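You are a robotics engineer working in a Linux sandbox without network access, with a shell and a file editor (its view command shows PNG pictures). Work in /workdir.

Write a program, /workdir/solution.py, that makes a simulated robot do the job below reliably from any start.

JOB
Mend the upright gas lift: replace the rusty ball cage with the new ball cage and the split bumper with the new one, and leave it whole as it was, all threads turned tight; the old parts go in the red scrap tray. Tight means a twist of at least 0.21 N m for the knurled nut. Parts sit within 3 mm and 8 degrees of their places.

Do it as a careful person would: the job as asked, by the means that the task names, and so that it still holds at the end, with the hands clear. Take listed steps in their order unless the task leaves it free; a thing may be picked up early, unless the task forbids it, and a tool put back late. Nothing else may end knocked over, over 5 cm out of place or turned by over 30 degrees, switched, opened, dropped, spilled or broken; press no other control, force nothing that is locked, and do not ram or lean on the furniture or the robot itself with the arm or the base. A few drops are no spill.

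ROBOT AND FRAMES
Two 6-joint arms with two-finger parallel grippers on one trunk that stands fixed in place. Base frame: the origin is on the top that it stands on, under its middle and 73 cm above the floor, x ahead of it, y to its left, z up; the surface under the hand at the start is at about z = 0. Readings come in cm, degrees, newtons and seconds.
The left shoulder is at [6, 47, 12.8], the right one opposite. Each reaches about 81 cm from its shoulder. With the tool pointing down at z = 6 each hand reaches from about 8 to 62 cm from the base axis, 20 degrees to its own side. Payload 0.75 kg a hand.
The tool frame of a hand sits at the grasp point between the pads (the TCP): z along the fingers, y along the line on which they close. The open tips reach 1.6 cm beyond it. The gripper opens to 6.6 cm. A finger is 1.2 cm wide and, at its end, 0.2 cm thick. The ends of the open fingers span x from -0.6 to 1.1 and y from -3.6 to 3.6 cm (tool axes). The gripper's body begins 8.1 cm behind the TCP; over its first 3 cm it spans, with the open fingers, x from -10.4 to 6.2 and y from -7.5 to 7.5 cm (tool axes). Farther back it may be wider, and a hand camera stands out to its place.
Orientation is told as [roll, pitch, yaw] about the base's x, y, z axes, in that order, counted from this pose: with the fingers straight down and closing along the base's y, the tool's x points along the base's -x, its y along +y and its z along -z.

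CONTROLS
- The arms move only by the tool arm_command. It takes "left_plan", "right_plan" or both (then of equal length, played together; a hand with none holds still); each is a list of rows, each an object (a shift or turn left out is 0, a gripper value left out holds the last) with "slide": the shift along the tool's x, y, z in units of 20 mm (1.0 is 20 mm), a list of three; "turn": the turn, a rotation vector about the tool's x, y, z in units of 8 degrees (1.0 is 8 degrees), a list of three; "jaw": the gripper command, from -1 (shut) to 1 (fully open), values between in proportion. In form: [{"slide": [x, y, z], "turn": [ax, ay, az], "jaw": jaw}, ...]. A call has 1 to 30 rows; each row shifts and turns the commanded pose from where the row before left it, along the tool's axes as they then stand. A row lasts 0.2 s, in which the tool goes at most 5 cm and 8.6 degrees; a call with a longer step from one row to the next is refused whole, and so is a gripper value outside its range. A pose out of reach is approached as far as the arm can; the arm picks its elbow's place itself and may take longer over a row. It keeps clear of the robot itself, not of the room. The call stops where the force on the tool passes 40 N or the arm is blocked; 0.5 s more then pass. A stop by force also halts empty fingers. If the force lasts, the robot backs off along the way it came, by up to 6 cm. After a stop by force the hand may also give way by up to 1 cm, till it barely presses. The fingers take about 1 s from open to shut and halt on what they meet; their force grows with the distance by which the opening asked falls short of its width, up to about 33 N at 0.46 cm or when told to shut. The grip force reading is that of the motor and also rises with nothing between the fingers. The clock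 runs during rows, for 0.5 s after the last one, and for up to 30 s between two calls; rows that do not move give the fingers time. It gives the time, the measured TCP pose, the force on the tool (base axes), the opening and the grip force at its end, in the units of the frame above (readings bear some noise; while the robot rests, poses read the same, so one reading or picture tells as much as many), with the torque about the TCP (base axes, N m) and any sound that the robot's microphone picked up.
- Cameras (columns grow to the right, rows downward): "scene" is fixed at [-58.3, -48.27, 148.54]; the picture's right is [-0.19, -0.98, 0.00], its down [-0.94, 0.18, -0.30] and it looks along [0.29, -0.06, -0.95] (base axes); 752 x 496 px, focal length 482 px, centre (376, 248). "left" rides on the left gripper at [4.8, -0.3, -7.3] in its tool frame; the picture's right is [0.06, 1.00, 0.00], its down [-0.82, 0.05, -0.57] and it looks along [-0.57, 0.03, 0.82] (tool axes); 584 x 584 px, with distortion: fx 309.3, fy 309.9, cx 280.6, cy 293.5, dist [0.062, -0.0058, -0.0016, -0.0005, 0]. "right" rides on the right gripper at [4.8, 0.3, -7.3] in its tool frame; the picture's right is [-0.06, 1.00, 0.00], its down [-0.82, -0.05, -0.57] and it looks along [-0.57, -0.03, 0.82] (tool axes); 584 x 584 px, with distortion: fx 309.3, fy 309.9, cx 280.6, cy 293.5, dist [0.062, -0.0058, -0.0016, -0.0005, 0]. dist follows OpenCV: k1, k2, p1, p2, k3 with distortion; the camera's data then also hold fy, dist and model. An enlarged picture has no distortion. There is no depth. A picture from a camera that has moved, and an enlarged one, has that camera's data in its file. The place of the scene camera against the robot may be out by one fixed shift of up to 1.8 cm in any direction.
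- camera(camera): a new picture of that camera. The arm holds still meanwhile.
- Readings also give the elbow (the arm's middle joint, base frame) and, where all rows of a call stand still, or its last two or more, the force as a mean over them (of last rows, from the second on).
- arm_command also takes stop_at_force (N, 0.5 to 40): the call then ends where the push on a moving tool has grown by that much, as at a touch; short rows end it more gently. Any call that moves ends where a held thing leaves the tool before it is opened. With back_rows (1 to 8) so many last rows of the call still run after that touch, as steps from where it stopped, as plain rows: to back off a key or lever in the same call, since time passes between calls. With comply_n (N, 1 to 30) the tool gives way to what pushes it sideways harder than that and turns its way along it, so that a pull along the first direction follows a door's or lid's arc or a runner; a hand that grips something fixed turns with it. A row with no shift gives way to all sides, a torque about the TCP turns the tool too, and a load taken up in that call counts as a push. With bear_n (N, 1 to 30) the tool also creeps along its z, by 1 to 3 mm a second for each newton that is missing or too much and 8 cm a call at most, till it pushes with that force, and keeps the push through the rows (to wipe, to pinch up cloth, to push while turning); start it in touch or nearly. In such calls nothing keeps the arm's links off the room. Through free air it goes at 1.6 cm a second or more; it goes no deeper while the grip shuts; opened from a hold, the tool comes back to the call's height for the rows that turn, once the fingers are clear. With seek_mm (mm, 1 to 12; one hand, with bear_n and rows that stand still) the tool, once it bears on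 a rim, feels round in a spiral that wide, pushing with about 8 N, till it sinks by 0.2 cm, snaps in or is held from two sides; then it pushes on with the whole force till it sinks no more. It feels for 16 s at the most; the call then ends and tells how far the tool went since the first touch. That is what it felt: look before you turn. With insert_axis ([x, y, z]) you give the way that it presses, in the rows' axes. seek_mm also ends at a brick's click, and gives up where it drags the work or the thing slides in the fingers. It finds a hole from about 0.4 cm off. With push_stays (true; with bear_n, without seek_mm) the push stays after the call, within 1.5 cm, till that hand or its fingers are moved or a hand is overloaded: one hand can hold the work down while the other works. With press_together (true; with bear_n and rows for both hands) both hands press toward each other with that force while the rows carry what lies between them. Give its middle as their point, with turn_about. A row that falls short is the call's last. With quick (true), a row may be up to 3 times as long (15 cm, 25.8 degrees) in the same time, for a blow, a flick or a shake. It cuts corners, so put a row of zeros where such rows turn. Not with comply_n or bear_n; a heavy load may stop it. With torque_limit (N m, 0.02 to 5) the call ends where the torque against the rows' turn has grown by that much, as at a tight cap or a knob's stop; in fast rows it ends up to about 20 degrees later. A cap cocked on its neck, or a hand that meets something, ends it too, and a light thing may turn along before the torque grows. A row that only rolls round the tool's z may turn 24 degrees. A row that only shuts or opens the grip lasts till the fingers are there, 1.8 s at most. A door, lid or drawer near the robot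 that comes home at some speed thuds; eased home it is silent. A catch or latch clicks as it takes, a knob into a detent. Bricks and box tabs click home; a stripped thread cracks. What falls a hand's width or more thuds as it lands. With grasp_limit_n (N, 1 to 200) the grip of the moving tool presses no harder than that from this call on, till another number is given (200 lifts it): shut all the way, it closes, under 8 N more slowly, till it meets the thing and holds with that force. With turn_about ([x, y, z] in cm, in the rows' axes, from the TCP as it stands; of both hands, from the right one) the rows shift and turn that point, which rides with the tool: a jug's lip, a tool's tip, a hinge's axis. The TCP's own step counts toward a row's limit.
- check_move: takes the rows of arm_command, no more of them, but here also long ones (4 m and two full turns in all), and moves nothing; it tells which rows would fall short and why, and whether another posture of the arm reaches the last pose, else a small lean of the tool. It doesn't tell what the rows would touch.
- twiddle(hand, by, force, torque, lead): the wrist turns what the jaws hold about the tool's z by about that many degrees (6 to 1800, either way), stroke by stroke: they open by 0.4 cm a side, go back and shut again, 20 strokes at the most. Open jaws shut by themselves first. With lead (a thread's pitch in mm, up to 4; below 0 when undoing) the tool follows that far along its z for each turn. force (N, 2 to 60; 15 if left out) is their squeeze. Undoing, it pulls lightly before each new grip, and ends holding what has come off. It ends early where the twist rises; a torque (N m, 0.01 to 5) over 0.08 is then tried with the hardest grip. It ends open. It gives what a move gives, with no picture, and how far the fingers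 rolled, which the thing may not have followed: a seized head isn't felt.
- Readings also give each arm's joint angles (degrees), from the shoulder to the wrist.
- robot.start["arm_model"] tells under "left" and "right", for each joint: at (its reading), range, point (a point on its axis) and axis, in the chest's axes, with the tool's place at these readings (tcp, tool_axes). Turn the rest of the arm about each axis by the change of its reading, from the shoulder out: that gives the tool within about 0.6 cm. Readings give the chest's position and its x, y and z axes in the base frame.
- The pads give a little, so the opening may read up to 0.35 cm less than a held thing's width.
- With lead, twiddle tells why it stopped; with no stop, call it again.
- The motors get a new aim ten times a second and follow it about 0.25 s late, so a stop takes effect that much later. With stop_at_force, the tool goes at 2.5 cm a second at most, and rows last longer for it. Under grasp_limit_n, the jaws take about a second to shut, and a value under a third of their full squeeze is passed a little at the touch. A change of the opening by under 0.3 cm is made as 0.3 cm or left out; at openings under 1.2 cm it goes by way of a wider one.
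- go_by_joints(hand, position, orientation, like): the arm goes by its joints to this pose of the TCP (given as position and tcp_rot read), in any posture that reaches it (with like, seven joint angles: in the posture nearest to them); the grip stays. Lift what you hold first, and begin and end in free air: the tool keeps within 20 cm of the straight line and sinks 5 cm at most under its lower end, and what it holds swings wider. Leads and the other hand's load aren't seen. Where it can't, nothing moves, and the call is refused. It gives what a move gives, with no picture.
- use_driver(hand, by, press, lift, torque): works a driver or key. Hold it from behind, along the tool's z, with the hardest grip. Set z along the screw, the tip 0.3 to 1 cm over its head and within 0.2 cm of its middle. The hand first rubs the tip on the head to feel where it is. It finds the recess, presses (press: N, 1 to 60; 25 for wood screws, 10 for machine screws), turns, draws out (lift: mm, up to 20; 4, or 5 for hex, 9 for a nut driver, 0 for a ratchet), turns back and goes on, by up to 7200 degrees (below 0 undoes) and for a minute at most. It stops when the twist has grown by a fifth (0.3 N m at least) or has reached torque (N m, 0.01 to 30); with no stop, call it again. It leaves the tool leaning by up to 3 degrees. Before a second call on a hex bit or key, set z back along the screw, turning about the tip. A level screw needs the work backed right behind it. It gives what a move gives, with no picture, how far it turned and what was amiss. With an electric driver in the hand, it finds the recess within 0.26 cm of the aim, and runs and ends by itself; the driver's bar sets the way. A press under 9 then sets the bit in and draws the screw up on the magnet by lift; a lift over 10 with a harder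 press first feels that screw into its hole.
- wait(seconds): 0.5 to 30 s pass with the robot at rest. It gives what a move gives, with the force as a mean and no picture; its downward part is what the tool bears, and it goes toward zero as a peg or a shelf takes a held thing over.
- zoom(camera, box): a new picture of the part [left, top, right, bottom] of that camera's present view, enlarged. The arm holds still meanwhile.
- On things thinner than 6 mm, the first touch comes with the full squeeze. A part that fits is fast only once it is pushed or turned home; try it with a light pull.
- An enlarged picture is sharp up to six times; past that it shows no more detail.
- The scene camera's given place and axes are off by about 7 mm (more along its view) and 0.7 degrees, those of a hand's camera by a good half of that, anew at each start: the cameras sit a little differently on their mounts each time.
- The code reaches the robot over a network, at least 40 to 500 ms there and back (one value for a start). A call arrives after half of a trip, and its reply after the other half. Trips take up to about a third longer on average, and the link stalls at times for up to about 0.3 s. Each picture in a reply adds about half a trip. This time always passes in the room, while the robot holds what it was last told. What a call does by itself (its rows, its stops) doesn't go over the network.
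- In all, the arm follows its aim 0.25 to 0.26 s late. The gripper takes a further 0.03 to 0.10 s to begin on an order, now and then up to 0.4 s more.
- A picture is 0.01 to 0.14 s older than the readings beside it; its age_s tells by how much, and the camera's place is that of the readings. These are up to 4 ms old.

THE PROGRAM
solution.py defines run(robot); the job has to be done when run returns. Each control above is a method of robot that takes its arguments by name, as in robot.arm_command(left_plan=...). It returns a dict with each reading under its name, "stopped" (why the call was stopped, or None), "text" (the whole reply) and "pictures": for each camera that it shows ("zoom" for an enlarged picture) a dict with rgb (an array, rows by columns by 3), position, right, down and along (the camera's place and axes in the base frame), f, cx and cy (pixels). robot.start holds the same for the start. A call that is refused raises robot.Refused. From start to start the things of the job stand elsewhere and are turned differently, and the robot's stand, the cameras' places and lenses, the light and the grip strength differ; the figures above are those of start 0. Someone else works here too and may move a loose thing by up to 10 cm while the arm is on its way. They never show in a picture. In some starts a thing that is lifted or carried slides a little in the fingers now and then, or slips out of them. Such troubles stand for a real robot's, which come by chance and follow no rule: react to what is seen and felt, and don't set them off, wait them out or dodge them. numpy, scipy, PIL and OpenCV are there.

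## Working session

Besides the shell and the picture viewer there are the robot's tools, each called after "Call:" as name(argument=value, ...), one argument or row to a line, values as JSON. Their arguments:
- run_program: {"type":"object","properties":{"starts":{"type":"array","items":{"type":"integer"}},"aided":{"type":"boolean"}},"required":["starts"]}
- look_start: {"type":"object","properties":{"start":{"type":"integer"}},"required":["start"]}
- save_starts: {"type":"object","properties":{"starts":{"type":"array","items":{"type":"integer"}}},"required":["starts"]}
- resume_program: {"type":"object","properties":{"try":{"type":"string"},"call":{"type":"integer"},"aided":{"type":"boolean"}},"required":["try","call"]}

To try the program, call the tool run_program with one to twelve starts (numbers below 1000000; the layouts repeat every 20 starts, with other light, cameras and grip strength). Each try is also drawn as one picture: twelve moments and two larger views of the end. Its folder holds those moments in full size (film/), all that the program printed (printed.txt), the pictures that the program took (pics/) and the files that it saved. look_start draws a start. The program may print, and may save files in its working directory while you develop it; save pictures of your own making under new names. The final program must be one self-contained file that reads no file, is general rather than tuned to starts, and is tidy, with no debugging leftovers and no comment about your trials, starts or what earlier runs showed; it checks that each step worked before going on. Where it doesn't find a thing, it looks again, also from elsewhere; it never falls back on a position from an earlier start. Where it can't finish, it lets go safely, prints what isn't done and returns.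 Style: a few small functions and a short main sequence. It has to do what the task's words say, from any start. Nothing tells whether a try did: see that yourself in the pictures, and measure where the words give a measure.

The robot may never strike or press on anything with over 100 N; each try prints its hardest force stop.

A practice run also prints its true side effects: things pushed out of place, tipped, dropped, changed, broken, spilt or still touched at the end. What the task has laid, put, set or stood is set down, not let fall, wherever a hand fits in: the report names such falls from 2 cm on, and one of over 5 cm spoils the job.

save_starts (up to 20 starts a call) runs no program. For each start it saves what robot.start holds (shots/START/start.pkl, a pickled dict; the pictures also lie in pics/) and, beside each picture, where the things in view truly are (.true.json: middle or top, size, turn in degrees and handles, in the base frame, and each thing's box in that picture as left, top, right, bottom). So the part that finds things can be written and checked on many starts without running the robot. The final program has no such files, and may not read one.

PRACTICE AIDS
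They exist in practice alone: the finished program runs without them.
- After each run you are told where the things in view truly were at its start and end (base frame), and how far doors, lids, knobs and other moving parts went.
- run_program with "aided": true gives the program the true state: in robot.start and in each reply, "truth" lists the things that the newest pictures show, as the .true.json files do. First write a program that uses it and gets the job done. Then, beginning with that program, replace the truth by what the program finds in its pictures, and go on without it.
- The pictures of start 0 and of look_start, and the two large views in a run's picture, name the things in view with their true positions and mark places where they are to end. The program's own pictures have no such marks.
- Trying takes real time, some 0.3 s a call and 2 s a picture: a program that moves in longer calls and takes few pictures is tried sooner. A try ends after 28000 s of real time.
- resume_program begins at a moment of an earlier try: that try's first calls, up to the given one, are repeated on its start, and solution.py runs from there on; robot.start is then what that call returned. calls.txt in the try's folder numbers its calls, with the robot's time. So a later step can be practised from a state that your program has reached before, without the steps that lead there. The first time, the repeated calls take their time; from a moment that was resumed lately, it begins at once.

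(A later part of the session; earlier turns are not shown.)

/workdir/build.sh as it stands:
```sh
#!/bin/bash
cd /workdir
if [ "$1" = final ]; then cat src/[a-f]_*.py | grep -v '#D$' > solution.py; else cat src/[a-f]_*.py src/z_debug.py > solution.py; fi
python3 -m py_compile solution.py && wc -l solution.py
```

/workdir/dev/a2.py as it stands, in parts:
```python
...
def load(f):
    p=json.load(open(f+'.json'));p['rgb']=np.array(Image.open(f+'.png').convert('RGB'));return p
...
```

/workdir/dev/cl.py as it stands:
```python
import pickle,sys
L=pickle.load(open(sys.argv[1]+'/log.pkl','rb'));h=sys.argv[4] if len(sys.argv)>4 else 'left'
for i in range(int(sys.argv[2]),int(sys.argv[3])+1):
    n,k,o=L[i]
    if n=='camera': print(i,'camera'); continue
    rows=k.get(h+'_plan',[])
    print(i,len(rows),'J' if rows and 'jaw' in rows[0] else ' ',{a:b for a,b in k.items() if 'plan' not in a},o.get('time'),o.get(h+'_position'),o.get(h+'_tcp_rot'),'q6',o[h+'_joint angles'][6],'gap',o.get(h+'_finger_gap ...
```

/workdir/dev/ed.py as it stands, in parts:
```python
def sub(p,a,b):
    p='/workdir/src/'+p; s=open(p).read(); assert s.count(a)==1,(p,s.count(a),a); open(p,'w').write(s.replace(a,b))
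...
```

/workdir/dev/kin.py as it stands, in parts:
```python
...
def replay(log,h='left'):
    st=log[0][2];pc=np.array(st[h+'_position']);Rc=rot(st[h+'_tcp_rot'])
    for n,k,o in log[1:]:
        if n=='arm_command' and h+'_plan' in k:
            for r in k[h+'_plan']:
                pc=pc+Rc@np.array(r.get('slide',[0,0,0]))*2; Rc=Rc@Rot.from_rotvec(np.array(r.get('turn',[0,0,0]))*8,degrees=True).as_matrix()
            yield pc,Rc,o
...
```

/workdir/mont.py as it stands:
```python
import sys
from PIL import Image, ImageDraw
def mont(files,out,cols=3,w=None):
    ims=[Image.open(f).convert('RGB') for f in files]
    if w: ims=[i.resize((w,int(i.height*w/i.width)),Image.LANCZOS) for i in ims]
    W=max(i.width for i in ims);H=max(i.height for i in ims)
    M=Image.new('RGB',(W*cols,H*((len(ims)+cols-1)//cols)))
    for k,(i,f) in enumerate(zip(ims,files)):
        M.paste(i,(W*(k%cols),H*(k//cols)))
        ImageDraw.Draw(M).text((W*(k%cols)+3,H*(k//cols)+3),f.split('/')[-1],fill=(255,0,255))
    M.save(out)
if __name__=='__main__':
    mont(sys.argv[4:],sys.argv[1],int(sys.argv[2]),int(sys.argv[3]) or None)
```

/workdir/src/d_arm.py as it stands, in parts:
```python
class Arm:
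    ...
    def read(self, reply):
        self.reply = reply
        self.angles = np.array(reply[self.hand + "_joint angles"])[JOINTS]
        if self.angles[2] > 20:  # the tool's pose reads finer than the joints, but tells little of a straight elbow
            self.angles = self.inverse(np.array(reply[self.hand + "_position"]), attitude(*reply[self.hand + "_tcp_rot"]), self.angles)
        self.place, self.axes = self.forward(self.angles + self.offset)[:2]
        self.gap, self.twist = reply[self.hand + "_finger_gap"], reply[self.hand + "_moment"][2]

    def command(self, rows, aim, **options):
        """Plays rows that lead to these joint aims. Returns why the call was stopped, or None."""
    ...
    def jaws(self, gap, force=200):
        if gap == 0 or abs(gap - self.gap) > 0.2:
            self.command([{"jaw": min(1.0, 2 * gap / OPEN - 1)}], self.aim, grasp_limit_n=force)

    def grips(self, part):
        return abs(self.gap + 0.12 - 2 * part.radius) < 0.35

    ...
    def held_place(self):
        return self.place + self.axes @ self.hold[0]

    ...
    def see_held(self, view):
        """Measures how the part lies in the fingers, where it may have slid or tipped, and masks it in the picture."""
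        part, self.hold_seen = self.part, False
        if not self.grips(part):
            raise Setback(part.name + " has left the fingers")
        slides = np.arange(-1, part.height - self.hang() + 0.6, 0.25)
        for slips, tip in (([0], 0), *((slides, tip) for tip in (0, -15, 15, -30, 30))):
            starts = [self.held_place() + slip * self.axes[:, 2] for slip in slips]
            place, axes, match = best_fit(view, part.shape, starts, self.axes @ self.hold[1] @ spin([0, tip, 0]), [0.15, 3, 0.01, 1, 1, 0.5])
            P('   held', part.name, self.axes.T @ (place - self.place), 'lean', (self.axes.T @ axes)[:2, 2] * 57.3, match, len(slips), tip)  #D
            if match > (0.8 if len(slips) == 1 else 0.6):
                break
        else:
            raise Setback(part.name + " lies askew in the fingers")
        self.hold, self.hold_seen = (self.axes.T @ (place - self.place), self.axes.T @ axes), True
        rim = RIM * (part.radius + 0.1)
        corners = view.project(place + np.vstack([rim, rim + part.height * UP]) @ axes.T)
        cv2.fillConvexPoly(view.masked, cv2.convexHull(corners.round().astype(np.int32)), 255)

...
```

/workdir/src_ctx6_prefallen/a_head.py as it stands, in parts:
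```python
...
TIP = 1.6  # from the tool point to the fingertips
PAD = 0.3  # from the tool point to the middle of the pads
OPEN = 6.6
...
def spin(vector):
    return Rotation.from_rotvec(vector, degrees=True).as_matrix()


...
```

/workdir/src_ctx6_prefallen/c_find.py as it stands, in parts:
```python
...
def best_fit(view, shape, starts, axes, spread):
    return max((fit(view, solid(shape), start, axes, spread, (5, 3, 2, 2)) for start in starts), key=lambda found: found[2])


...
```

Call:
run_program(
  starts=[414,5072,5047,5005,5006,5021,5022,5026,5046,5074,5075,5076],
  aided=true,
)

```text
start 414: the program ran to its end; ended at 1038 s after 676 calls; force stops 0; side effects: none; picture: runs/038_start414/film.png
truly, at the start (base frame, cm): new bumper middle [26.5, -6.0, 2.9], turned -90.0 degrees; new ball cage middle [26.5, 1.0, 2.4], turned -90.0 degrees; outer tube middle [30.5, 14.0, 12.6], turned -90.0 degrees; knurled nut middle [30.5, 14.0, 18.6], turned -90.0 degrees; red scrap tray top [38.5, -5.0, 1.6], turned -90.0 degrees; piston stand middle [30.5, 14.0, 10.3], turned -90.0 degrees; red scrap tray middle [38.5, -5.0, 2.7], turned -90.0 degrees; repair kit board middle [33.5, 14.0, 1.4], turned -90.0 degrees; gas lift leaflet middle [60.9, 9.1, 13.3], turned -92.0 degrees
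truly, at the end (base frame, cm): outer tube middle [30.2, 14.2, 12.6], turned -92.0 degrees; knurled nut middle [30.1, 14.3, 18.6], turned -65.0 degrees; rusty ball cage middle [37.7, -2.8, 2.0], turned -90.0 degrees; split bumper middle [37.9, -6.9, 2.5], turned -89.0 degrees; red scrap tray top [38.4, -4.8, 1.6], turned -90.0 degrees; piston stand middle [30.1, 14.3, 10.3], turned -92.0 degrees; repair kit board middle [33.5, 14.1, 1.4], turned -90.0 degrees; red scrap tray middle [38.4, -4.8, 2.7], turned -90.0 degrees

start 5072: the program ran to its end; ended at 1066 s after 744 calls; force stops 0; side effects: none; picture: runs/038_start5072/film.png
truly, at the start (base frame, cm): new bumper middle [26.5, -6.0, 2.9], turned -90.0 degrees; new ball cage middle [26.5, 1.0, 2.4], turned -90.0 degrees; outer tube middle [30.5, 14.0, 12.6], turned -90.0 degrees; knurled nut middle [30.5, 14.0, 18.6], turned -90.0 degrees; red scrap tray top [38.5, -5.0, 1.6], turned -90.0 degrees; piston stand middle [30.5, 14.0, 10.3], turned -90.0 degrees; red scrap tray middle [38.5, -5.0, 2.7], turned -90.0 degrees; repair kit board middle [33.5, 14.0, 1.4], turned -90.0 degrees; gas lift leaflet middle [61.2, 12.0, 13.3], turned -91.0 degrees
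truly, at the end (base frame, cm): outer tube middle [30.4, 14.2, 12.6], turned -92.0 degrees; knurled nut middle [30.4, 14.2, 18.6], turned -51.0 degrees; rusty ball cage middle [37.2, -2.7, 2.0], turned -90.0 degrees; split bumper middle [37.3, -6.7, 2.5], turned -96.0 degrees; red scrap tray top [38.5, -5.0, 1.6], turned -90.0 degrees; piston stand middle [30.4, 14.2, 10.3], turned -90.0 degrees; repair kit board middle [33.5, 14.1, 1.4], turned -90.0 degrees; red scrap tray middle [38.5, -5.0, 2.7], turned -90.0 degrees

start 5047: the program ran to its end; ended at 1041 s after 687 calls; force stops 0; side effects: none; picture: runs/038_start5047/film.png
truly, at the start (base frame, cm): new bumper middle [26.5, -6.0, 2.9], turned -90.0 degrees; new ball cage middle [26.5, 1.0, 2.4], turned -90.0 degrees; outer tube middle [30.5, 14.0, 12.6], turned -90.0 degrees; knurled nut middle [30.5, 14.0, 18.6], turned -90.0 degrees; red scrap tray top [38.5, -5.0, 1.6], turned -90.0 degrees; red scrap tray middle [38.5, -5.0, 2.7], turned -90.0 degrees; piston stand middle [30.5, 14.0, 10.3], turned -90.0 degrees; repair kit board middle [33.5, 14.0, 1.4], turned -90.0 degrees; gas lift leaflet middle [61.9, 14.9, 13.3], turned -90.0 degrees
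truly, at the end (base frame, cm): outer tube middle [30.0, 14.1, 12.6], turned -96.0 degrees; knurled nut middle [30.0, 14.1, 18.6], turned -48.0 degrees; rusty ball cage middle [38.0, -2.8, 2.0], turned -89.0 degrees; split bumper middle [37.9, -6.8, 2.5], turned -91.0 degrees; red scrap tray top [38.5, -4.9, 1.6], turned -90.0 degrees; piston stand middle [30.0, 14.1, 10.3], turned -94.0 degrees; repair kit board middle [33.5, 14.0, 1.4], turned -90.0 degrees; red scrap tray middle [38.5, -4.9, 2.7], turned -90.0 degrees

start 5005: the program ran to its end; ended at 1116 s after 808 calls; force stops 0; side effects: none; picture: runs/038_start5005/film.png
truly, at the start (base frame, cm): new bumper middle [26.5, -6.0, 2.9], turned -90.0 degrees; new ball cage middle [26.5, 1.0, 2.4], turned -90.0 degrees; outer tube middle [30.5, 14.0, 12.6], turned -90.0 degrees; knurled nut middle [30.5, 14.0, 18.6], turned -90.0 degrees; red scrap tray top [38.5, -5.0, 1.6], turned -90.0 degrees; piston stand middle [30.5, 14.0, 10.3], turned -90.0 degrees; red scrap tray middle [38.5, -5.0, 2.7], turned -90.0 degrees; repair kit board middle [33.5, 14.0, 1.4], turned -90.0 degrees; gas lift leaflet middle [60.9, 14.9, 13.3], turned -91.0 degrees
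truly, at the end (base frame, cm): outer tube middle [30.3, 14.2, 12.6], turned -92.0 degrees; knurled nut middle [30.3, 14.2, 18.6], turned -36.0 degrees; rusty ball cage middle [37.8, -2.2, 2.0], turned -89.0 degrees; split bumper middle [37.8, -6.7, 2.5], turned -89.0 degrees; red scrap tray top [38.4, -4.4, 1.6], turned -90.0 degrees; piston stand middle [30.3, 14.2, 10.3], turned -91.0 degrees; repair kit board middle [33.5, 14.1, 1.4], turned -90.0 degrees; red scrap tray middle [38.4, -4.4, 2.7], turned -90.0 degrees

start 5006: the program ran to its end; ended at 1145 s after 728 calls; force stops 0; side effects: none; picture: runs/038_start5006/film.png
truly, at the start (base frame, cm): new bumper middle [26.5, -6.0, 2.9], turned -90.0 degrees; new ball cage middle [26.5, 1.0, 2.4], turned -90.0 degrees; outer tube middle [30.5, 14.0, 12.6], turned -90.0 degrees; knurled nut middle [30.5, 14.0, 18.6], turned -90.0 degrees; red scrap tray top [38.5, -5.0, 1.6], turned -90.0 degrees; red scrap tray middle [38.5, -5.0, 2.7], turned -90.0 degrees; piston stand middle [30.5, 14.0, 10.3], turned -90.0 degrees; repair kit board middle [33.5, 14.0, 1.4], turned -90.0 degrees; gas lift leaflet middle [61.0, 9.1, 13.3], turned -88.0 degrees
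truly, at the end (base frame, cm): outer tube middle [29.7, 14.2, 12.6], turned -99.0 degrees; knurled nut middle [29.7, 14.1, 18.6], turned -41.0 degrees; rusty ball cage middle [38.0, -2.3, 2.0], turned -88.0 degrees; split bumper middle [37.9, -6.6, 2.5], turned -90.0 degrees; red scrap tray top [38.4, -4.6, 1.6], turned -90.0 degrees; piston stand middle [29.7, 14.1, 10.3], turned -98.0 degrees; repair kit board middle [33.5, 14.1, 1.4], turned -90.0 degrees; red scrap tray middle [38.4, -4.6, 2.7], turned -90.0 degrees

start 5021: the program ran to its end; ended at 1259 s after 731 calls; force stops 0; side effects: none; picture: runs/038_start5021/film.png
truly, at the start (base frame, cm): new bumper middle [26.5, -6.0, 2.9], turned -90.0 degrees; new ball cage middle [26.5, 1.0, 2.4], turned -90.0 degrees; outer tube middle [30.5, 14.0, 12.6], turned -90.0 degrees; knurled nut middle [30.5, 14.0, 18.6], turned -90.0 degrees; red scrap tray top [38.5, -5.0, 1.6], turned -90.0 degrees; piston stand middle [30.5, 14.0, 10.3], turned -90.0 degrees; red scrap tray middle [38.5, -5.0, 2.7], turned -90.0 degrees; repair kit board middle [33.5, 14.0, 1.4], turned -90.0 degrees; gas lift leaflet middle [62.0, 13.5, 13.3], turned -89.0 degrees
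truly, at the end (base frame, cm): outer tube middle [30.5, 14.3, 12.6], turned -90.0 degrees; knurled nut middle [30.4, 14.3, 18.6], turned -34.0 degrees; rusty ball cage middle [38.0, -2.7, 2.0], turned -90.0 degrees; split bumper middle [38.0, -7.0, 2.5], turned -90.0 degrees; red scrap tray top [38.5, -4.9, 1.6], turned -90.0 degrees; piston stand middle [30.4, 14.3, 10.3], turned -90.0 degrees; repair kit board middle [33.5, 14.1, 1.4], turned -90.0 degrees; red scrap tray middle [38.5, -4.9, 2.7], turned -90.0 degrees

start 5022: the program ran to its end; ended at 1337 s after 933 calls; force stops 0; side effects: none; picture: runs/038_start5022/film.png
truly, at the start (base frame, cm): new bumper middle [26.5, -6.0, 2.9], turned -90.0 degrees; new ball cage middle [26.5, 1.0, 2.4], turned -90.0 degrees; outer tube middle [30.5, 14.0, 12.6], turned -90.0 degrees; knurled nut middle [30.5, 14.0, 18.6], turned -90.0 degrees; red scrap tray top [35.8, -4.1, 1.6], turned -99.0 degrees; piston stand middle [30.5, 14.0, 10.3], turned -90.0 degrees; repair kit board middle [33.5, 14.0, 1.4], turned -90.0 degrees; red scrap tray middle [35.8, -4.1, 2.7], turned -99.0 degrees; gas lift leaflet middle [60.7, 15.9, 13.3], turned -90.0 degrees
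truly, at the end (base frame, cm): outer tube middle [30.2, 14.0, 12.6], turned -92.0 degrees; knurled nut middle [30.3, 14.1, 18.6], turned -72.0 degrees; rusty ball cage middle [35.8, -2.1, 2.0], turned -78.0 degrees; split bumper middle [35.4, -6.2, 2.5], turned -94.0 degrees; red scrap tray top [35.8, -4.1, 1.6], turned -99.0 degrees; piston stand middle [30.3, 14.1, 10.3], turned -92.0 degrees; repair kit board middle [33.5, 14.0, 1.4], turned -90.0 degrees; red scrap tray middle [35.8, -4.1, 2.7], turned -99.0 degrees

start 5026: the program ran to its end; ended at 1047 s after 771 calls; force stops 0; side effects: none; picture: runs/038_start5026/film.png
truly, at the start (base frame, cm): new ball cage middle [26.5, 1.0, 2.4], turned -90.0 degrees; outer tube middle [30.5, 14.0, 12.6], turned -90.0 degrees; knurled nut middle [30.5, 14.0, 18.6], turned -90.0 degrees; red scrap tray top [38.5, -5.0, 1.6], turned -90.0 degrees; piston stand middle [30.5, 14.0, 10.3], turned -90.0 degrees; repair kit board middle [33.5, 14.0, 1.4], turned -90.0 degrees; red scrap tray middle [38.5, -5.0, 2.7], turned -90.0 degrees; gas lift leaflet middle [61.0, 9.1, 13.3], turned -88.0 degrees
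truly, at the end (base frame, cm): outer tube middle [30.3, 14.1, 12.6], turned -83.0 degrees; knurled nut middle [30.2, 14.2, 18.6], turned -60.0 degrees; rusty ball cage middle [37.9, -2.7, 2.0], turned -90.0 degrees; split bumper middle [37.8, -6.6, 2.5], turned -91.0 degrees; red scrap tray top [38.5, -4.9, 1.6], turned -90.0 degrees; piston stand middle [30.2, 14.2, 10.3], turned -92.0 degrees; repair kit board middle [33.5, 14.1, 1.4], turned -90.0 degrees; red scrap tray middle [38.5, -4.9, 2.7], turned -90.0 degrees

start 5046: the program ran to its end; ended at 1153 s after 712 calls; force stops 0; side effects: none; picture: runs/038_start5046/film.png
truly, at the start (base frame, cm): new bumper middle [26.5, -6.0, 2.9], turned -90.0 degrees; new ball cage middle [26.5, 1.0, 2.4], turned -90.0 degrees; outer tube middle [30.5, 14.0, 12.6], turned -90.0 degrees; knurled nut middle [30.5, 14.0, 18.6], turned -90.0 degrees; red scrap tray top [38.5, -5.0, 1.6], turned -90.0 degrees; piston stand middle [30.5, 14.0, 10.3], turned -90.0 degrees; repair kit board middle [33.5, 14.0, 1.4], turned -90.0 degrees; red scrap tray middle [38.5, -5.0, 2.7], turned -90.0 degrees; gas lift leaflet middle [61.0, 9.1, 13.3], turned -88.0 degrees
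truly, at the end (base frame, cm): outer tube middle [29.9, 14.1, 12.6], turned -92.0 degrees; knurled nut middle [29.9, 14.1, 18.6], turned -37.0 degrees; rusty ball cage middle [37.6, -2.8, 2.0], turned -90.0 degrees; split bumper middle [37.8, -6.7, 2.5], turned -113.0 degrees; red scrap tray top [38.5, -4.9, 1.6], turned -90.0 degrees; piston stand middle [29.9, 14.1, 10.3], turned -95.0 degrees; repair kit board middle [33.5, 14.1, 1.4], turned -90.0 degrees; red scrap tray middle [38.5, -4.9, 2.7], turned -90.0 degrees

start 5074: the program ran to its end; ended at 1090 s after 751 calls; force stops 0; side effects: none; picture: runs/038_start5074/film.png
truly, at the start (base frame, cm): new bumper middle [26.5, -6.0, 2.9], turned -90.0 degrees; new ball cage middle [26.5, 1.0, 2.4], turned -90.0 degrees; outer tube middle [30.5, 14.0, 12.6], turned -90.0 degrees; knurled nut middle [30.5, 14.0, 18.6], turned -90.0 degrees; red scrap tray top [38.5, -5.0, 1.6], turned -90.0 degrees; red scrap tray middle [38.5, -5.0, 2.7], turned -90.0 degrees; piston stand middle [30.5, 14.0, 10.3], turned -90.0 degrees; repair kit board middle [33.5, 14.0, 1.4], turned -90.0 degrees; gas lift leaflet middle [60.9, 9.1, 13.3], turned -92.0 degrees
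truly, at the end (base frame, cm): outer tube middle [30.3, 14.2, 12.6], turned -91.0 degrees; knurled nut middle [30.4, 14.3, 18.6], turned -36.0 degrees; rusty ball cage middle [38.0, -2.6, 2.0], turned -89.0 degrees; split bumper middle [38.1, -6.6, 2.5], turned -76.0 degrees; red scrap tray top [38.5, -5.0, 1.6], turned -90.0 degrees; piston stand middle [30.4, 14.3, 10.3], turned -90.0 degrees; repair kit board middle [33.5, 14.1, 1.4], turned -90.0 degrees; red scrap tray middle [38.5, -5.0, 2.7], turned -90.0 degrees

start 5075: the program ran to its end; ended at 1070 s after 778 calls; force stops 1, the hardest at 40 N; side effects: none; picture: runs/038_start5075/film.png
truly, at the start (base frame, cm): new bumper middle [26.5, -11.0, 2.9], turned -90.0 degrees; new ball cage middle [26.5, -4.0, 2.4], turned -90.0 degrees; outer tube middle [30.5, 9.0, 12.6], turned -90.0 degrees; knurled nut middle [30.5, 9.0, 18.6], turned -90.0 degrees; red scrap tray top [38.5, -10.0, 1.6], turned -90.0 degrees; piston stand middle [30.5, 9.0, 10.3], turned -90.0 degrees; red scrap tray middle [38.5, -10.0, 2.7], turned -90.0 degrees; repair kit board middle [33.5, 9.0, 1.4], turned -90.0 degrees; gas lift leaflet middle [60.9, 8.7, 13.3], turned -87.0 degrees
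truly, at the end (base frame, cm): outer tube middle [30.3, 9.1, 12.6], turned -91.0 degrees; knurled nut middle [30.2, 9.2, 18.6], turned -34.0 degrees; rusty ball cage middle [38.1, -7.2, 2.0], turned 102.0 degrees; split bumper middle [37.9, -11.8, 2.5], turned -87.0 degrees; red scrap tray top [38.6, -9.4, 1.6], turned -90.0 degrees; piston stand middle [30.2, 9.2, 10.3], turned -92.0 degrees; repair kit board middle [33.5, 9.0, 1.4], turned -90.0 degrees; red scrap tray middle [38.6, -9.4, 2.7], turned -90.0 degrees

start 5076: the program ran to its end; ended at 1141 s after 783 calls; force stops 0; side effects: none; picture: runs/038_start5076/film.png
truly, at the start (base frame, cm): new bumper middle [26.5, -6.0, 2.9], turned -90.0 degrees; new ball cage middle [26.5, 1.0, 2.4], turned -90.0 degrees; outer tube middle [30.5, 14.0, 12.6], turned -90.0 degrees; knurled nut middle [30.5, 14.0, 18.6], turned -90.0 degrees; red scrap tray top [38.5, -5.0, 1.6], turned -90.0 degrees; red scrap tray middle [38.5, -5.0, 2.7], turned -90.0 degrees; piston stand middle [30.5, 14.0, 10.3], turned -90.0 degrees; repair kit board middle [33.5, 14.0, 1.4], turned -90.0 degrees; gas lift leaflet middle [61.4, 14.2, 13.3], turned -92.0 degrees
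truly, at the end (base frame, cm): outer tube middle [29.1, 14.2, 12.6], turned -105.0 degrees; knurled nut middle [29.2, 14.2, 18.6], turned -63.0 degrees; rusty ball cage middle [38.1, -2.4, 2.0], turned -89.0 degrees; split bumper middle [38.0, -6.8, 2.5], turned -84.0 degrees; red scrap tray top [38.6, -4.3, 1.6], turned -90.0 degrees; piston stand middle [29.2, 14.2, 10.3], turned -103.0 degrees; repair kit board middle [33.5, 14.0, 1.4], turned -90.0 degrees; red scrap tray middle [38.6, -4.3, 2.7], turned -90.0 degrees
```

```bash
cd /workdir && cp -r src src_ctx7a && for d in runs/038_*; do echo == $d; grep -E "FAULT|SETBACK|TIGHT|END|STOPPED|GAVE" $d/out.txt | cut -c1-200; done
```

```text
== runs/038_start414
  #120 arm_command STOPPED stopped in row 8 (left hand): the held thing left the tool; the commanded pose is now the measured one
TIGHT idle 0.15
END t1020 0
== runs/038_start5005
  #117 arm_command STOPPED stopped in row 8 (left hand): the held thing left the tool; the commanded pose is now the measured one
SETBACK #591 the outer tube sticks on the rod
SETBACK #594 the outer tube lies askew in the fingers
  #772 arm_command STOPPED stopped in row 14 (left hand): the torque grew by the amount asked; the commanded pose is now the measured one
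TIGHT idle 0.13
END t1098 0
== runs/038_start5006
  #693 arm_command STOPPED stopped in row 15 (left hand): the torque grew by the amount asked; the commanded pose is now the measured one
TIGHT idle 0.16
END t1126 0
== runs/038_start5021
  #117 arm_command STOPPED stopped in row 8 (left hand): the held thing left the tool; the commanded pose is now the measured one
  #699 arm_command STOPPED stopped in row 14 (left hand): the torque grew by the amount asked; the commanded pose is now the measured one
TIGHT idle 0.15
END t1239 0
== runs/038_start5022
  #117 arm_command STOPPED stopped in row 8 (left hand): the held thing left the tool; the commanded pose is now the measured one
SETBACK #683 the outer tube sticks on the rod
  #901 arm_command STOPPED stopped in row 13 (left hand): the torque grew by the amount asked; the commanded pose is now the measured one
TIGHT idle 0.15
END t1318 0
== runs/038_start5026
  #118 arm_command STOPPED stopped in row 8 (left hand): the held thing left the tool; the commanded pose is now the measured one
  #737 arm_command STOPPED stopped in row 18 (left hand): the torque grew by the amount asked; the commanded pose is now the measured one
TIGHT idle 0.16
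END t1030 0
== runs/038_start5046
  #676 arm_command STOPPED stopped in row 15 (left hand): the torque grew by the amount asked; the commanded pose is now the measured one
TIGHT idle 0.16
END t1134 0
== runs/038_start5047
  #652 arm_command STOPPED stopped in row 16 (left hand): the torque grew by the amount asked; the commanded pose is now the measured one
TIGHT idle 0.13
END t1022 0
== runs/038_start5072
  #715 arm_command STOPPED stopped in row 17 (left hand): the torque grew by the amount asked; the commanded pose is now the measured one
TIGHT idle 0.18
END t1048 0
== runs/038_start5074
  #130 arm_command STOPPED stopped in row 7 (left hand): the held thing left the tool; the commanded pose is now the measured one
SETBACK #405 the lower washer is not where it was
  #714 arm_command STOPPED stopped in row 15 (left hand): the torque grew by the amount asked; the commanded pose is now the measured one
TIGHT idle 0.16
END t1072 0
== runs/038_start5075
  #502 arm_command STOPPED stopped in row 1 (left hand): the force on the tool passed its limit at 40 N (the readings are from after the stop); the commanded pose is now the measured one
SETBACK #505 the new ball cage does not sit in its place
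  #748 arm_command STOPPED stopped in row 15 (left hand): the torque grew by the amount asked; the commanded pose is now the measured one
TIGHT idle 0.16
END t1053 0
== runs/038_start5076
  #759 arm_command STOPPED stopped in row 18 (left hand): the torque grew by the amount asked; the commanded pose is now the measured one
TIGHT idle 0.17
END t1123 0
```

```bash
cd /workdir && grep -B32 -A14 "SETBACK #505" runs/038_start5075/out.txt | cut -c1-190; python3 dev/cl.py runs/038_start5075 497 506
```

```text
   spotted? the new ball cage [26.51 -4.16 1.91] 0.88 tone [0.39 0.11 0.25] dist 14
   spotted? the new ball cage [26.48 -4.16 1.93] 0.93 tone [0.37 0.1 0.25] dist 11
   unsettled [-0. -0.04 0.07]
shut the new ball cage #469 t643 l [26.78 -4.12 3.48] [ 0.5 0.2 -0. ] gap 2.50 F [-2.9, 6.1, 0.1] Mz -0.01
      truth [([26.5, -4.0, 2.4], -90.0, 0)] stand [([30.5, 9.1, 10.3], -89.0, 0)]
      off [ 0. 0.04 -0.07]
   held the new ball cage [ 0.26 -0.01 1.62] lean [1.1 0.51] 0.89 1 0
   held the new ball cage [ 0.27 -0.01 1.62] lean [0.53 0.51] 0.91 1 0
   stand [30.5 8.81 1.04] 0.69
   held the new ball cage [ 0.27 -0.01 1.62] lean [0.51 0.51] 0.94 1 0
   stand [30.55 8.85 1. ] 0.85
   unsettled [0.01 0.02 0.07]
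   held the new ball cage [ 0.28 -0.01 1.61] lean [0.26 0.51] 0.94 1 0
   stand [30.53 8.84 1.02] 0.84
lined up 1 #492 t669 l [30.82 8.82 21. ] [0.4 0.2 0.3] gap 2.50 F [1.5, -1.5, -1.2] Mz -0.03
      truth [([30.5, 9.1, 19.9], -90.0, 0)] stand [([30.5, 9.1, 10.3], -89.0, 0)]
     lower 17.94 [0. 0.] [-0.02 -0.02 -0.26] [3.2, -5.1, 3.1]
     lower 17.50 [0. 0.] [-0.01 -0.03 -0.05] [1.8, -3.5, 3.7]
   held the new ball cage [ 0.27 -0.01 1.63] lean [0.89 0.51] 0.91 1 0
      truth [([30.5, 9.0, 19.0], -90.0, 0)] stand [([30.5, 9.1, 10.3], -89.0, 0)]
     lower 16.77 [0. 0.] [-0.03 -0.05 -0.05] [4.1, -8.6, 2.8]
     lower 16.10 [0. 0.] [-0.04 -0.05 -0.13] [2.5, -3.4, 3.7]
   held the new ball cage [ 0.28 -0. 1.62] lean [0.31 0.51] 0.82 1 0
      truth [([30.5, 9.0, 17.5], -90.0, 0)] stand [([30.5, 9.1, 10.3], -89.0, 0)]
     lower 15.46 [0. 0.] [-0.04 -0.03 -0.05] [2.4, -3.8, 3.4]
     lower 14.95 [0. 0.] [-0.01 -0.02 0.08] [2.0, -3.2, 5.9]
   held the new ball cage [ 0.28 -0. 1.61] lean [-0.08 0.51] 0.83 1 0
      truth [([30.5, 9.0, 16.6], -90.0, 0)] stand [([30.5, 9.1, 10.3], -89.0, 0)]
  #502 arm_command STOPPED stopped in row 1 (left hand): the force on the tool passed its limit at 40 N (the readings are from after the stop); the commanded pose is now the measured one
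   stand [30.54 8.83 1. ] 0.60
   stand [30.54 8.83 1. ] 0.60
   on top the new ball cage -1.48
SETBACK #505 the new ball cage does not sit in its place
   stand [30.54 8.82 1.01] 0.67
   on top the new ball cage 0.02
STEP put_on the new ball cage
   stand [30.53 8.85 1.02] 0.71
   on top the new ball cage 0.02
STEP put_on the upper washer
   spotted? the upper washer [32.52 27.29 1.18] 0.87 tone [-0.29 0.11 0.25] dist 14
   spotted? the upper washer [32.5 27.31 1.2 ] 0.89 tone [-0.38 0.11 0.25] dist 11
shut the upper washer #522 t700 l [32.71 26.97 2.93] [ -0.2 0.3 -39.5] gap 2.43 F [4.6, -3.3, 0.4] Mz 0.08
      truth [([32.4, 27.3, 1.5], -50.0, 0)] stand [([30.5, 9.1, 10.3], -89.0, 0)]
      off [-0.02 -0.14 0.03]
   held the upper washer [0.34 0. 1.73] lean [ 0.2 -0.28] 0.95 1 0
   held the upper washer [0.35 0. 1.73] lean [-0.08 -0.28] 0.96 1 0
   stand [30.48 8.86 1. ] 0.70
497 6   {} 675.1 [30.94, 9.08, 18.53] [1.3, 0.1, -3.2] q6 53.7 gap 2.5 F [2.5, -3.4, 3.7] M [0.1, 0.05, 0.06] [([32.4, 22.0, 1.9], -23.0), ([30.5, 9.1, 10.3], -89.0)] 
498 camera
499 3   {} 676.6 [30.93, 9.1, 17.97] [1.3, 0.1, -3.2] q6 53.7 gap 2.5 F [2.4, -3.8, 3.4] M [0.14, -0.01, -0.03] [([32.4, 22.0, 1.9], -23.0), ([30.5, 9.1, 10.3], -89.0)] 
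500 3   {} 677.8 [30.96, 9.11, 17.58] [1.3, 0.1, -3.2] q6 53.7 gap 2.5 F [2.0, -3.2, 5.9] M [0.09, 0.09, 0.03] [([32.4, 22.0, 1.9], -23.0), ([30.5, 9.1, 10.3], -89.0)] 
501 camera
502 1 J {'grasp_limit_n': 200} 678.8 [30.87, 9.11, 17.48] [1.1, 0.2, -3.1] q6 53.8 gap 3.97 F [1.0, -1.7, 0.0] M [-0.01, -0.11, 0.08] [([32.4, 22.0, 1.9], -23.0), ([30.5, 9.1, 10.3], -89.0)] stopped in row 1 (left hand): the force on the too
503 7   {} 680.8 [30.93, 9.19, 22.51] [1.3, -0.2, -3.3] q6 53.5 gap 2.59 F [-6.5, 11.7, -5.2] M [-0.1, 0.01, -0.09] [([32.4, 22.0, 1.9], -23.0), ([30.5, 9.1, 10.3], -89.0)] 
504 2   {} 681.8 [31.03, 9.09, 22.39] [0.9, -0.5, -3.3] q6 53.5 gap 2.59 F [9.0, -12.5, 2.8] M [-0.02, 0.03, 0.0] [([32.4, 22.0, 1.9], -23.0), ([30.5, 9.1, 10.3], -89.0)] 
505 camera
506 1 J {'grasp_limit_n': 200} 683.2 [30.98, 9.05, 22.39] [0.8, -0.4, -3.3] q6 53.5 gap 3.97 F [6.2, -9.6, 1.8] M [-0.03, -0.09, -0.12] [([32.4, 22.0, 1.9], -23.0), ([30.5, 9.1, 10.3], -89.0)] 
```

```bash
cd /workdir && grep -B30 -A22 "SETBACK #591" runs/038_start5005/out.txt | cut -c1-170; echo ======; grep -B26 -A6 "SETBACK #683" runs/038_start5022/out.txt | cut -c1-170
```

```text
      truth [([30.5, 14.0, 15.8], -89.0, 0), ([30.5, 14.1, 17.2], -13.0, 1)] stand [([30.5, 14.1, 10.3], -90.0, 0)]
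   stand [29.93 13.92 1.02] 0.80
   on top the upper washer 0.20
STEP put_on the outer tube
   spotted? the outer tube [22.95 42.7 1.16] 0.85 tone [-1.27 0.09 0.29] dist 23
   spotted? the outer tube [22.94 42.74 1.22] 0.75 tone [-1.22 0.1 0.28] dist 21
shut the outer tube #508 t690 l [23.24 42.78 10.07] [0.1 0.8 0.7] gap 4.97 F [2.3, -0.7, 0.0] Mz 0.01
      truth [([23.4, 42.9, 6.6], -89.0, 0)] stand [([30.5, 14.1, 10.3], -90.0, 0)]
      off [-0. 0.04 0.04]
   held the outer tube [ 0.16 -0.01 8.86] lean [1.05 0.11] 0.99 1 0
   held the outer tube [ 0.17 -0.02 8.86] lean [1.01 0.13] 0.97 1 0
   stand [29.92 13.88 0.99] 0.83
   held the outer tube [ 0.17 -0.01 8.86] lean [0.98 0.1 ] 0.98 1 0
   stand [29.9 13.91 1.1 ] 0.25
   held the outer tube [ 0.17 -0.01 8.86] lean [0.99 0.09] 0.97 1 0
   stand [29.89 13.92 1.12] 0.29
lined up 1 #527 t712 l [30.21 13.88 28.29] [-0. 0.7 -0. ] gap 4.97 F [1.1, -1.3, -1.9] Mz -0.06
      truth [([30.6, 14.0, 24.9], -89.0, 0)] stand [([30.5, 14.1, 10.3], -90.0, 0)]
     lower 17.78 [0. 0.] [ 0.18 -0.03 -0.04] [2.4, -5.4, 1.5]
     lower 17.12 [0. 0.] [ 0.21 -0.06 -0.1 ] [8.1, -10.3, 2.8]
     lower 16.46 [0. 0.] [ 0.16 -0.08 0.01] [6.8, -9.5, 1.9]
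     lower 15.80 [0. 0.] [0.02 0.02 0.27] [0.1, 1.2, -2.7]
     lower 15.14 [0. 0.] [0.43 0.05 0.75] [5.2, -5.0, 12.5]
     lower 15.14 [0. 0.] [0.06 0.1 0.96] [3.5, -6.8, 9.1]
     lower 15.14 [0.1 0. ] [0.04 0.08 0.96] [4.7, -6.9, 8.4]
     lower 15.14 [0. 0.1] [0.03 0.05 0.96] [4.5, -8.2, 7.5]
     lower 15.14 [-0.1 0. ] [-0.05 0.15 1.33] [1.7, -4.0, 11.7]
   unsettled [-0.01 0.03 0.01]
     lower 15.14 [ 0. -0.1] [0.03 0.04 0.93] [3.4, -5.5, 10.1]
      truth [([30.4, 14.1, 22.7], -89.0, 4)] stand [([30.5, 14.1, 10.3], -90.0, 0)]
SETBACK #591 the outer tube sticks on the rod
STEP put_on the outer tube
   held the outer tube [ 0.37 -0.02 8.81] lean [-0.03 0.07] 0.46 1 0
   held the outer tube [ 0.41 -0. 8.76] lean [-1.01 0.02] 0.57 21 0
   held the outer tube [ 0.26 -0.02 12.23] lean [15.52 0.09] 0.30 21 -15
   held the outer tube [ 0.23 -0.02 7.86] lean [-13.87 0.1 ] 0.31 21 15
   held the outer tube [-0.07 0.05 12.11] lean [30.77 0.09] 0.35 21 -30
   held the outer tube [0.21 0.03 8.09] lean [-28.11 -0.11] 0.43 21 30
SETBACK #594 the outer tube lies askew in the fingers
STEP put_on the outer tube
   held the outer tube [ 0.31 -0.01 8.84] lean [0.15 0.09] 0.47 1 0
   held the outer tube [ 0.13 -0.02 12.44] lean [1.2 0.06] 0.47 21 0
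   held the outer tube [ 0.29 -0.04 12.67] lean [15.19 0.09] 0.34 21 -15
   held the outer tube [ 0.25 -0.02 9.82] lean [-14.22 0.08] 0.31 21 15
   held the outer tube [ 0.14 -0.03 10.6 ] lean [29.75 0.07] 0.28 21 -30
   held the outer tube [ 0.4 -0.01 9. ] lean [-31.83 -0. ] 0.50 21 30
down the outer tube #607 t810 l [23.39 42.85 10.19] [-0.4 0.9 -0.1] gap 4.97 F [-0.9, -0.4, 15.0] Mz 0.07
      truth [([23.4, 42.9, 6.8], -90.0, 4)] stand [([30.5, 14.1, 10.3], -90.0, 0)]
   spotted? the outer tube [22.54 42.8 1.17] 0.87 tone [-1.23 0.11 0.28] dist 23
   spotted? the outer tube [22.51 42.79 1.2 ] 0.86 tone [-1.29 0.1 0.28] dist 20
shut the outer tube #619 t824 l [22.79 42.87 9.99] [-0. 1.4 1. ] gap 4.97 F [-1.3, -0.1, -0.2] Mz 0.09
      truth [([23.0, 42.9, 6.6], -89.0, 0)] stand [([30.5, 14.1, 10.3], -90.0, 0)]
      off [-0.02 0.08 -0.04]
======
     lower 13.79 [0. 0.] [ 0.11 -0.15 -0.14] [7.9, -11.4, 1.0]
     lower 13.13 [0. 0.] [ 0.1 -0.11 -0.09] [7.8, -10.9, 0.7]
     lower 12.47 [0. 0.] [ 0.11 -0.11 -0.04] [8.0, -10.5, 2.5]
     lower 11.81 [0. 0.] [ 0.1 -0.06 0.39] [4.2, -7.3, 1.6]
     lower 11.16 [0. 0.] [ 0.21 -0.04 1.03] [2.0, -3.2, 16.7]
     lower 11.16 [0. 0.] [ 0.21 0.04 -0.01] [6.0, -10.0, -0.1]
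     lower 10.50 [0. 0.] [ 0.16 0.06 -0.03] [4.2, -6.8, 0.5]
     lower 9.84 [0. 0.] [0.14 0.07 0.17] [3.4, -6.5, 0.1]
     lower 9.18 [0. 0.] [0.18 0.06 0.19] [0.1, -1.6, 1.5]
     lower 8.52 [0. 0.] [0.17 0.07 0.1 ] [0.2, -0.1, 0.8]
     lower 7.86 [0. 0.] [0.14 0.07 0.18] [0.2, -0.9, 1.3]
     lower 7.20 [0. 0.] [0.14 0.09 0.71] [1.8, -2.0, 13.4]
     lower 7.20 [0. 0.] [0.08 0.08 0.11] [0.1, -0.1, 1.2]
   held the outer tube [0.3 0.03 8.73] lean [-0.1 -0.18] 0.86 1 0
      truth [([30.6, 14.0, 13.8], -88.0, 1)] stand [([30.5, 14.1, 10.3], -89.0, 0)]
     lower 6.70 [0. 0.] [0.09 0.07 0.2 ] [-0.6, 2.4, 0.8]
     lower 6.05 [0. 0.] [0.08 0.08 0.47] [2.2, -1.8, 10.1]
     lower 6.05 [0. 0.] [-0. 0.07 0.44] [2.3, -1.5, 10.4]
   unsettled [ 0.05 -0. 0.06]
     lower 6.05 [0.1 0. ] [-0.02 0.03 0.45] [5.5, -6.9, 3.0]
     lower 6.05 [0. 0.1] [ 0.06 -0.04 0.46] [4.3, -5.1, 5.3]
   unsettled [-0.05 0.02 -0.02]
     lower 6.05 [-0.1 0. ] [0.1 0.02 0.46] [4.3, -5.7, 6.4]
   unsettled [-0.02 -0.04 0.07]
     lower 6.05 [ 0. -0.1] [0.01 0.07 0.43] [5.2, -7.1, 3.8]
      truth [([30.5, 14.0, 13.4], -88.0, 1)] stand [([30.5, 14.0, 10.3], -89.0, 0)]
SETBACK #683 the outer tube sticks on the rod
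STEP put_on the outer tube
   held the outer tube [0.14 0.03 8.74] lean [ 1.08 -0.22] 0.97 1 0
   stand [30.56 13.4 1.02] 0.79
   held the outer tube [0.14 0.03 8.74] lean [ 1.06 -0.25] 0.98 1 0
   stand [30.54 13.41 1.07] 0.28
   held the outer tube [0.14 0.03 8.74] lean [ 1.07 -0.25] 0.97 1 0
```

```bash
cd /workdir && for s in 5022 5021 414; do echo == $s; grep -A400 "^nut set" runs/038_start$s/out.txt | grep -v "nut in tool\|^   nut \|unsettled" | sed -e 's/l \[[^]]*\] \[[^]]*\]//' -e 's/F \[[^]]*\]//' | cut -c1-130 | awk 'NR<=6 || /truth|turned|TIGHT/' | tail -n +1 | (head -6; echo ...; tail -22); done
```

```text
== 5022
nut set #806 t1113  gap 2.80  Mz -0.01
      truth [([30.5, 13.9, 19.5], -58.0, 0)] stand [([30.6, 14.0, 10.3], -89.0, 0)]
   turned -145 #807 t1119  gap 2.69  Mz 0.14
grip nut, rise 0.68 firm 0 #818 t1132  gap 2.73  Mz -0.02
      truth [([30.6, 14.0, 19.3], 96.0, 0)] stand [([30.6, 14.0, 10.3], -89.0, 0)]
   turned 61 #820 t1138  gap 2.69  Mz 0.14
...
== 5021
nut set #613 t1020  gap 2.66  Mz -0.08
      truth [([30.5, 14.0, 19.4], -23.0, 0)] stand [([30.5, 14.0, 10.3], -90.0, 0)]
   turned -145 #614 t1027  gap 2.66  Mz 0.18
grip nut, rise 0.70 firm 0 #625 t1043  gap 2.74  Mz -0.01
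      truth [([30.5, 14.0, 19.3], 139.0, 0)] stand [([30.5, 14.0, 10.3], -90.0, 0)]
   turned 61 #627 t1049  gap 2.70  Mz 0.17
...
== 414
nut set #566 t834  gap 2.86  Mz 0.14
      truth [([30.5, 14.1, 19.4], -53.0, 0)] stand [([30.5, 14.1, 10.3], -89.0, 0)]
   turned -145 #567 t838  gap 2.86  Mz 0.16
grip nut, rise 0.66 firm 0 #576 t849  gap 2.89  Mz 0.00
      truth [([30.5, 14.1, 19.3], 111.0, 0)] stand [([30.5, 14.1, 10.3], -89.0, 0)]
   turned 61 #578 t855  gap 2.89  Mz 0.15
...
```

```bash
cd /workdir && for d in runs/038_*; do python3 - $d <<'E'
import sys,re
t=open(sys.argv[1]+'/out.txt').read()
t=t[t.rindex('nut set'):]
tr=re.findall(r'truth \[\(\[[^]]*, ([\d.]+)\], (-?[\d.]+), \d+\)\] stand \[\(\[[^]]*\], (-?[\d.]+)',t)
rel=[(float(z),round(float(a)-float(b))) for z,a,b in tr]
mz=re.findall(r'turned \S+ .* Mz (\S+)',t)
print(sys.argv[1][-5:],'set',rel[0],'last',rel[-3:],'diff',rel[-1][1]-rel[0][1],mz[-8:])
E
done
```

```text
rt414 set (19.4, 36) last [(18.7, 142), (18.6, 38), (18.6, 27)] diff -9 ['0.17', '0.15', '0.33', '0.39', '0.39', '0.41', '0.45', '0.51']
t5005 set (19.4, 68) last [(18.7, 139), (18.6, 62), (18.6, 56)] diff -12 ['0.20', '0.17', '0.01', '0.18', '0.33', '0.42', '0.43', '0.50']
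t5006 set (19.4, 66) last [(18.7, 144), (18.6, 59), (18.6, 57)] diff -9 ['0.31', '0.31', '0.21', '0.21', '0.15', '0.25', '0.45', '0.53']
t5021 set (19.4, 67) last [(18.7, 141), (18.6, 63), (18.6, 56)] diff -11 ['0.19', '0.12', '0.05', '0.23', '0.41', '0.39', '0.46', '0.54']
t5022 set (19.5, 31) last [(18.7, 97), (18.6, 25), (18.6, 20)] diff -11 ['0.15', '-0.25', '0.13', '0.04', '0.36', '0.47', '0.47', '0.54']
t5026 set (19.5, 42) last [(18.7, 138), (18.6, 38), (18.6, 32)] diff -10 ['0.17', '0.15', '0.21', '0.16', '-0.25', '0.43', '0.49', '0.52']
t5046 set (19.4, 68) last [(18.7, 141), (18.6, 59), (18.6, 58)] diff -10 ['0.34', '0.33', '0.24', '0.22', '0.13', '0.04', '0.31', '0.51']
t5047 set (19.4, 56) last [(18.7, 142), (18.6, 52), (18.6, 46)] diff -10 ['0.14', '0.13', '0.09', '0.11', '-0.30', '0.39', '0.44', '0.48']
t5072 set (19.4, 53) last [(18.7, 140), (18.6, 48), (18.6, 39)] diff -14 ['0.16', '0.18', '0.21', '-0.27', '0.44', '0.47', '0.49', '0.55']
t5074 set (19.4, 66) last [(18.7, 143), (18.6, 60), (18.6, 54)] diff -12 ['0.27', '0.22', '0.14', '0.10', '0.13', '0.44', '0.49', '0.56']
t5075 set (19.4, 67) last [(18.7, 141), (18.6, 60), (18.6, 58)] diff -9 ['0.29', '0.22', '0.20', '0.15', '0.07', '0.37', '0.45', '0.57']
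t5076 set (19.4, 51) last [(18.7, 147), (18.6, 47), (18.6, 41)] diff -10 ['0.21', '0.17', '0.16', '0.15', '-0.33', '0.41', '0.48', '0.54']
```

```bash
cd /workdir && cat > /tmp/e.py <<'E'
exec(open('/workdir/dev/ed.py').read())
sub('d_arm.py','''        if gap == 0 or abs(gap - self.gap) > 0.2:
            self.command([{"jaw": min(1.0, 2 * gap / OPEN - 1)}], self.aim, grasp_limit_n=force)
''','''        if gap == 0 or abs(gap - self.gap) > 0.2:
            for _ in range(3):
                if not self.command([{"jaw": min(1.0, 2 * gap / OPEN - 1)}], self.aim, grasp_limit_n=force):
                    break
''')
sub('d_arm.py','''        for slips, tip in (([0], 0), *((slides, tip) for tip in (0, -15, 15, -30, 30))):
            starts = [self.held_place() + slip * self.axes[:, 2] for slip in slips]
            place, axes, match = best_fit(view, part.shape, starts, self.axes @ self.hold[1] @ spin([0, tip, 0]), [0.15, 3, 0.01, 1, 1, 0.5])
''','''        pads = np.array([PAD, 0, TIP - 0.6])
        for slips, tip in (([0], 0), *((slides, tip) for tip in (0, -5, 5, -10, 10, -20, 20, -30, 30))):
            tipped = self.axes @ spin([0, tip, 0])
            starts = [self.place + self.axes @ pads + tipped @ (self.hold[0] - pads + [0, 0, slip]) for slip in slips]
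            place, axes, match = best_fit(view, part.shape, starts, tipped @ self.hold[1], [0.15, 3, 0.01, 1, 1, 0.5])
''')
E
python3 /tmp/e.py; ./build.sh; ls dev; ls runs/038_start5005/dbg | awk '$1>="585"' | head -8; python3 mont.py /tmp/m.png 2 584 runs/038_start5005/dbg/594.jpg $(ls runs/038_start5005/dbg/59[5-9].jpg | head -1)
```

```text
1324 solution.py
B.py
a2.py
a3.py
a4.py
a5.py
a6.py
base.py
cal.pkl
campose.py
cl.py
core.py
debug.py
e1.py
e2.py
e3.py
e4.py
e5.py
e6.py
ed.py
jl.py
kin.py
kin_part.py
lint.py
load.py
low.py
nx.py
nz.py
off1.py
slides.py
startposes.py
tl.py
tones.py
top1.py
vis0.py
x0.py
594.jpg
598.jpg
611.jpg
613.jpg
621.jpg
624.jpg
626.jpg
633.jpg
```

View /tmp/m.png

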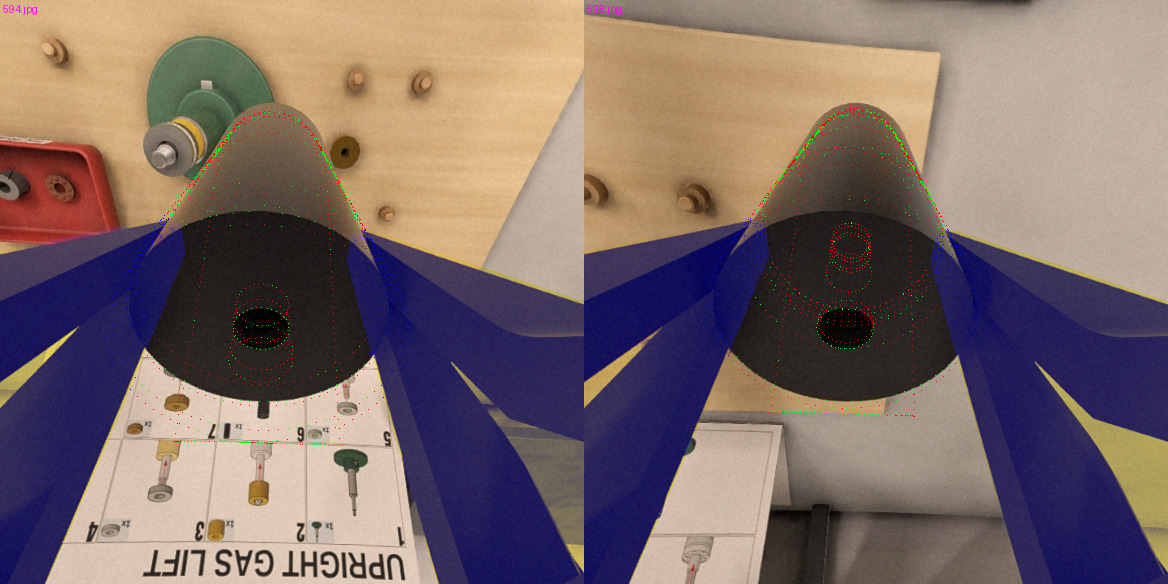

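```bash
cd /workdir && ls runs/038_start5005/pics | head -8; cat runs/038_start5005/pics/001_left.json | head -c 700; cat > dev/replay.py <<'E'
"""Replays a debug run's log through the present debug build: replay.py RUN LASTCALL"""
import sys,os,pickle,glob,json,numpy as np
from PIL import Image
run,last=os.path.abspath(sys.argv[1]),int(sys.argv[2])
log=pickle.load(open(run+'/log.pkl','rb'))
pics=sorted(f for f in glob.glob(run+'/pics/*.png') if not os.path.basename(f).startswith('000'))
class Done(BaseException): pass
class Fake:
    Refused=type('Refused',(Exception,),{})
    start=log[0][2]; n=0; k=0
    def __getattr__(s,name):
        def f(**kw):
            s.n+=1
            if s.n>last: raise Done()
            assert log[s.n][0]==name,(s.n,name,log[s.n][0])
            o=dict(log[s.n][2])
            if name=='camera':
                while not pics[s.k].endswith(kw['camera']+'.png'): s.k+=1
                p=json.load(open(pics[s.k][:-4]+'.json')); p['rgb']=np.array(Image.open(pics[s.k]).convert('RGB')); s.k+=1
                o['pictures']={kw['camera']:p}
            return o
        return f
os.makedirs('/tmp/replay',exist_ok=True); os.chdir('/tmp/replay')
G={'__name__':'sol'}; exec(open('/workdir/solution.py').read(),G)
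try: G['run'](Fake())
except Done: pass
E
time python3 dev/replay.py runs/038_start5005 594; tail -6 /tmp/replay/out.txt
```

```text
000_left.json
000_left.png
000_right.json
000_right.png
000_scene.json
000_scene.png
001_left.json
001_left.png
{"position": [24.67, 19.44, 34.28], "right": [-0.0561, 0.9983, 0.0161], "down": [0.8244, 0.0372, 0.5647], "along": [0.5632, 0.045, -0.8251], "f": 309.3, "cx": 280.6, "cy": 293.5, "fy": 309.9, "dist": [0.062, -0.0058, -0.0016, -0.0005, 0], "model": "radial", "age_s": 0.023}STEP put_on the outer tube
   held the outer tube [ 0.37 -0.02 8.81] lean [-0.03 0.07] 0.46 1 0
   held the outer tube [ 0.41 -0. 8.76] lean [-1.01 0.02] 0.57 21 0
   held the outer tube [-0.66 -0.03 11.81] lean [5.45 0.07] 0.31 21 -5
   held the outer tube [0.72 0.01 8.83] lean [-3.07 -0.06] 0.94 21 5
   stand [29.91 13.84 0.96] 0.77
real	0m23.063s
user	0m22.346s
sys	0m1.045s
```

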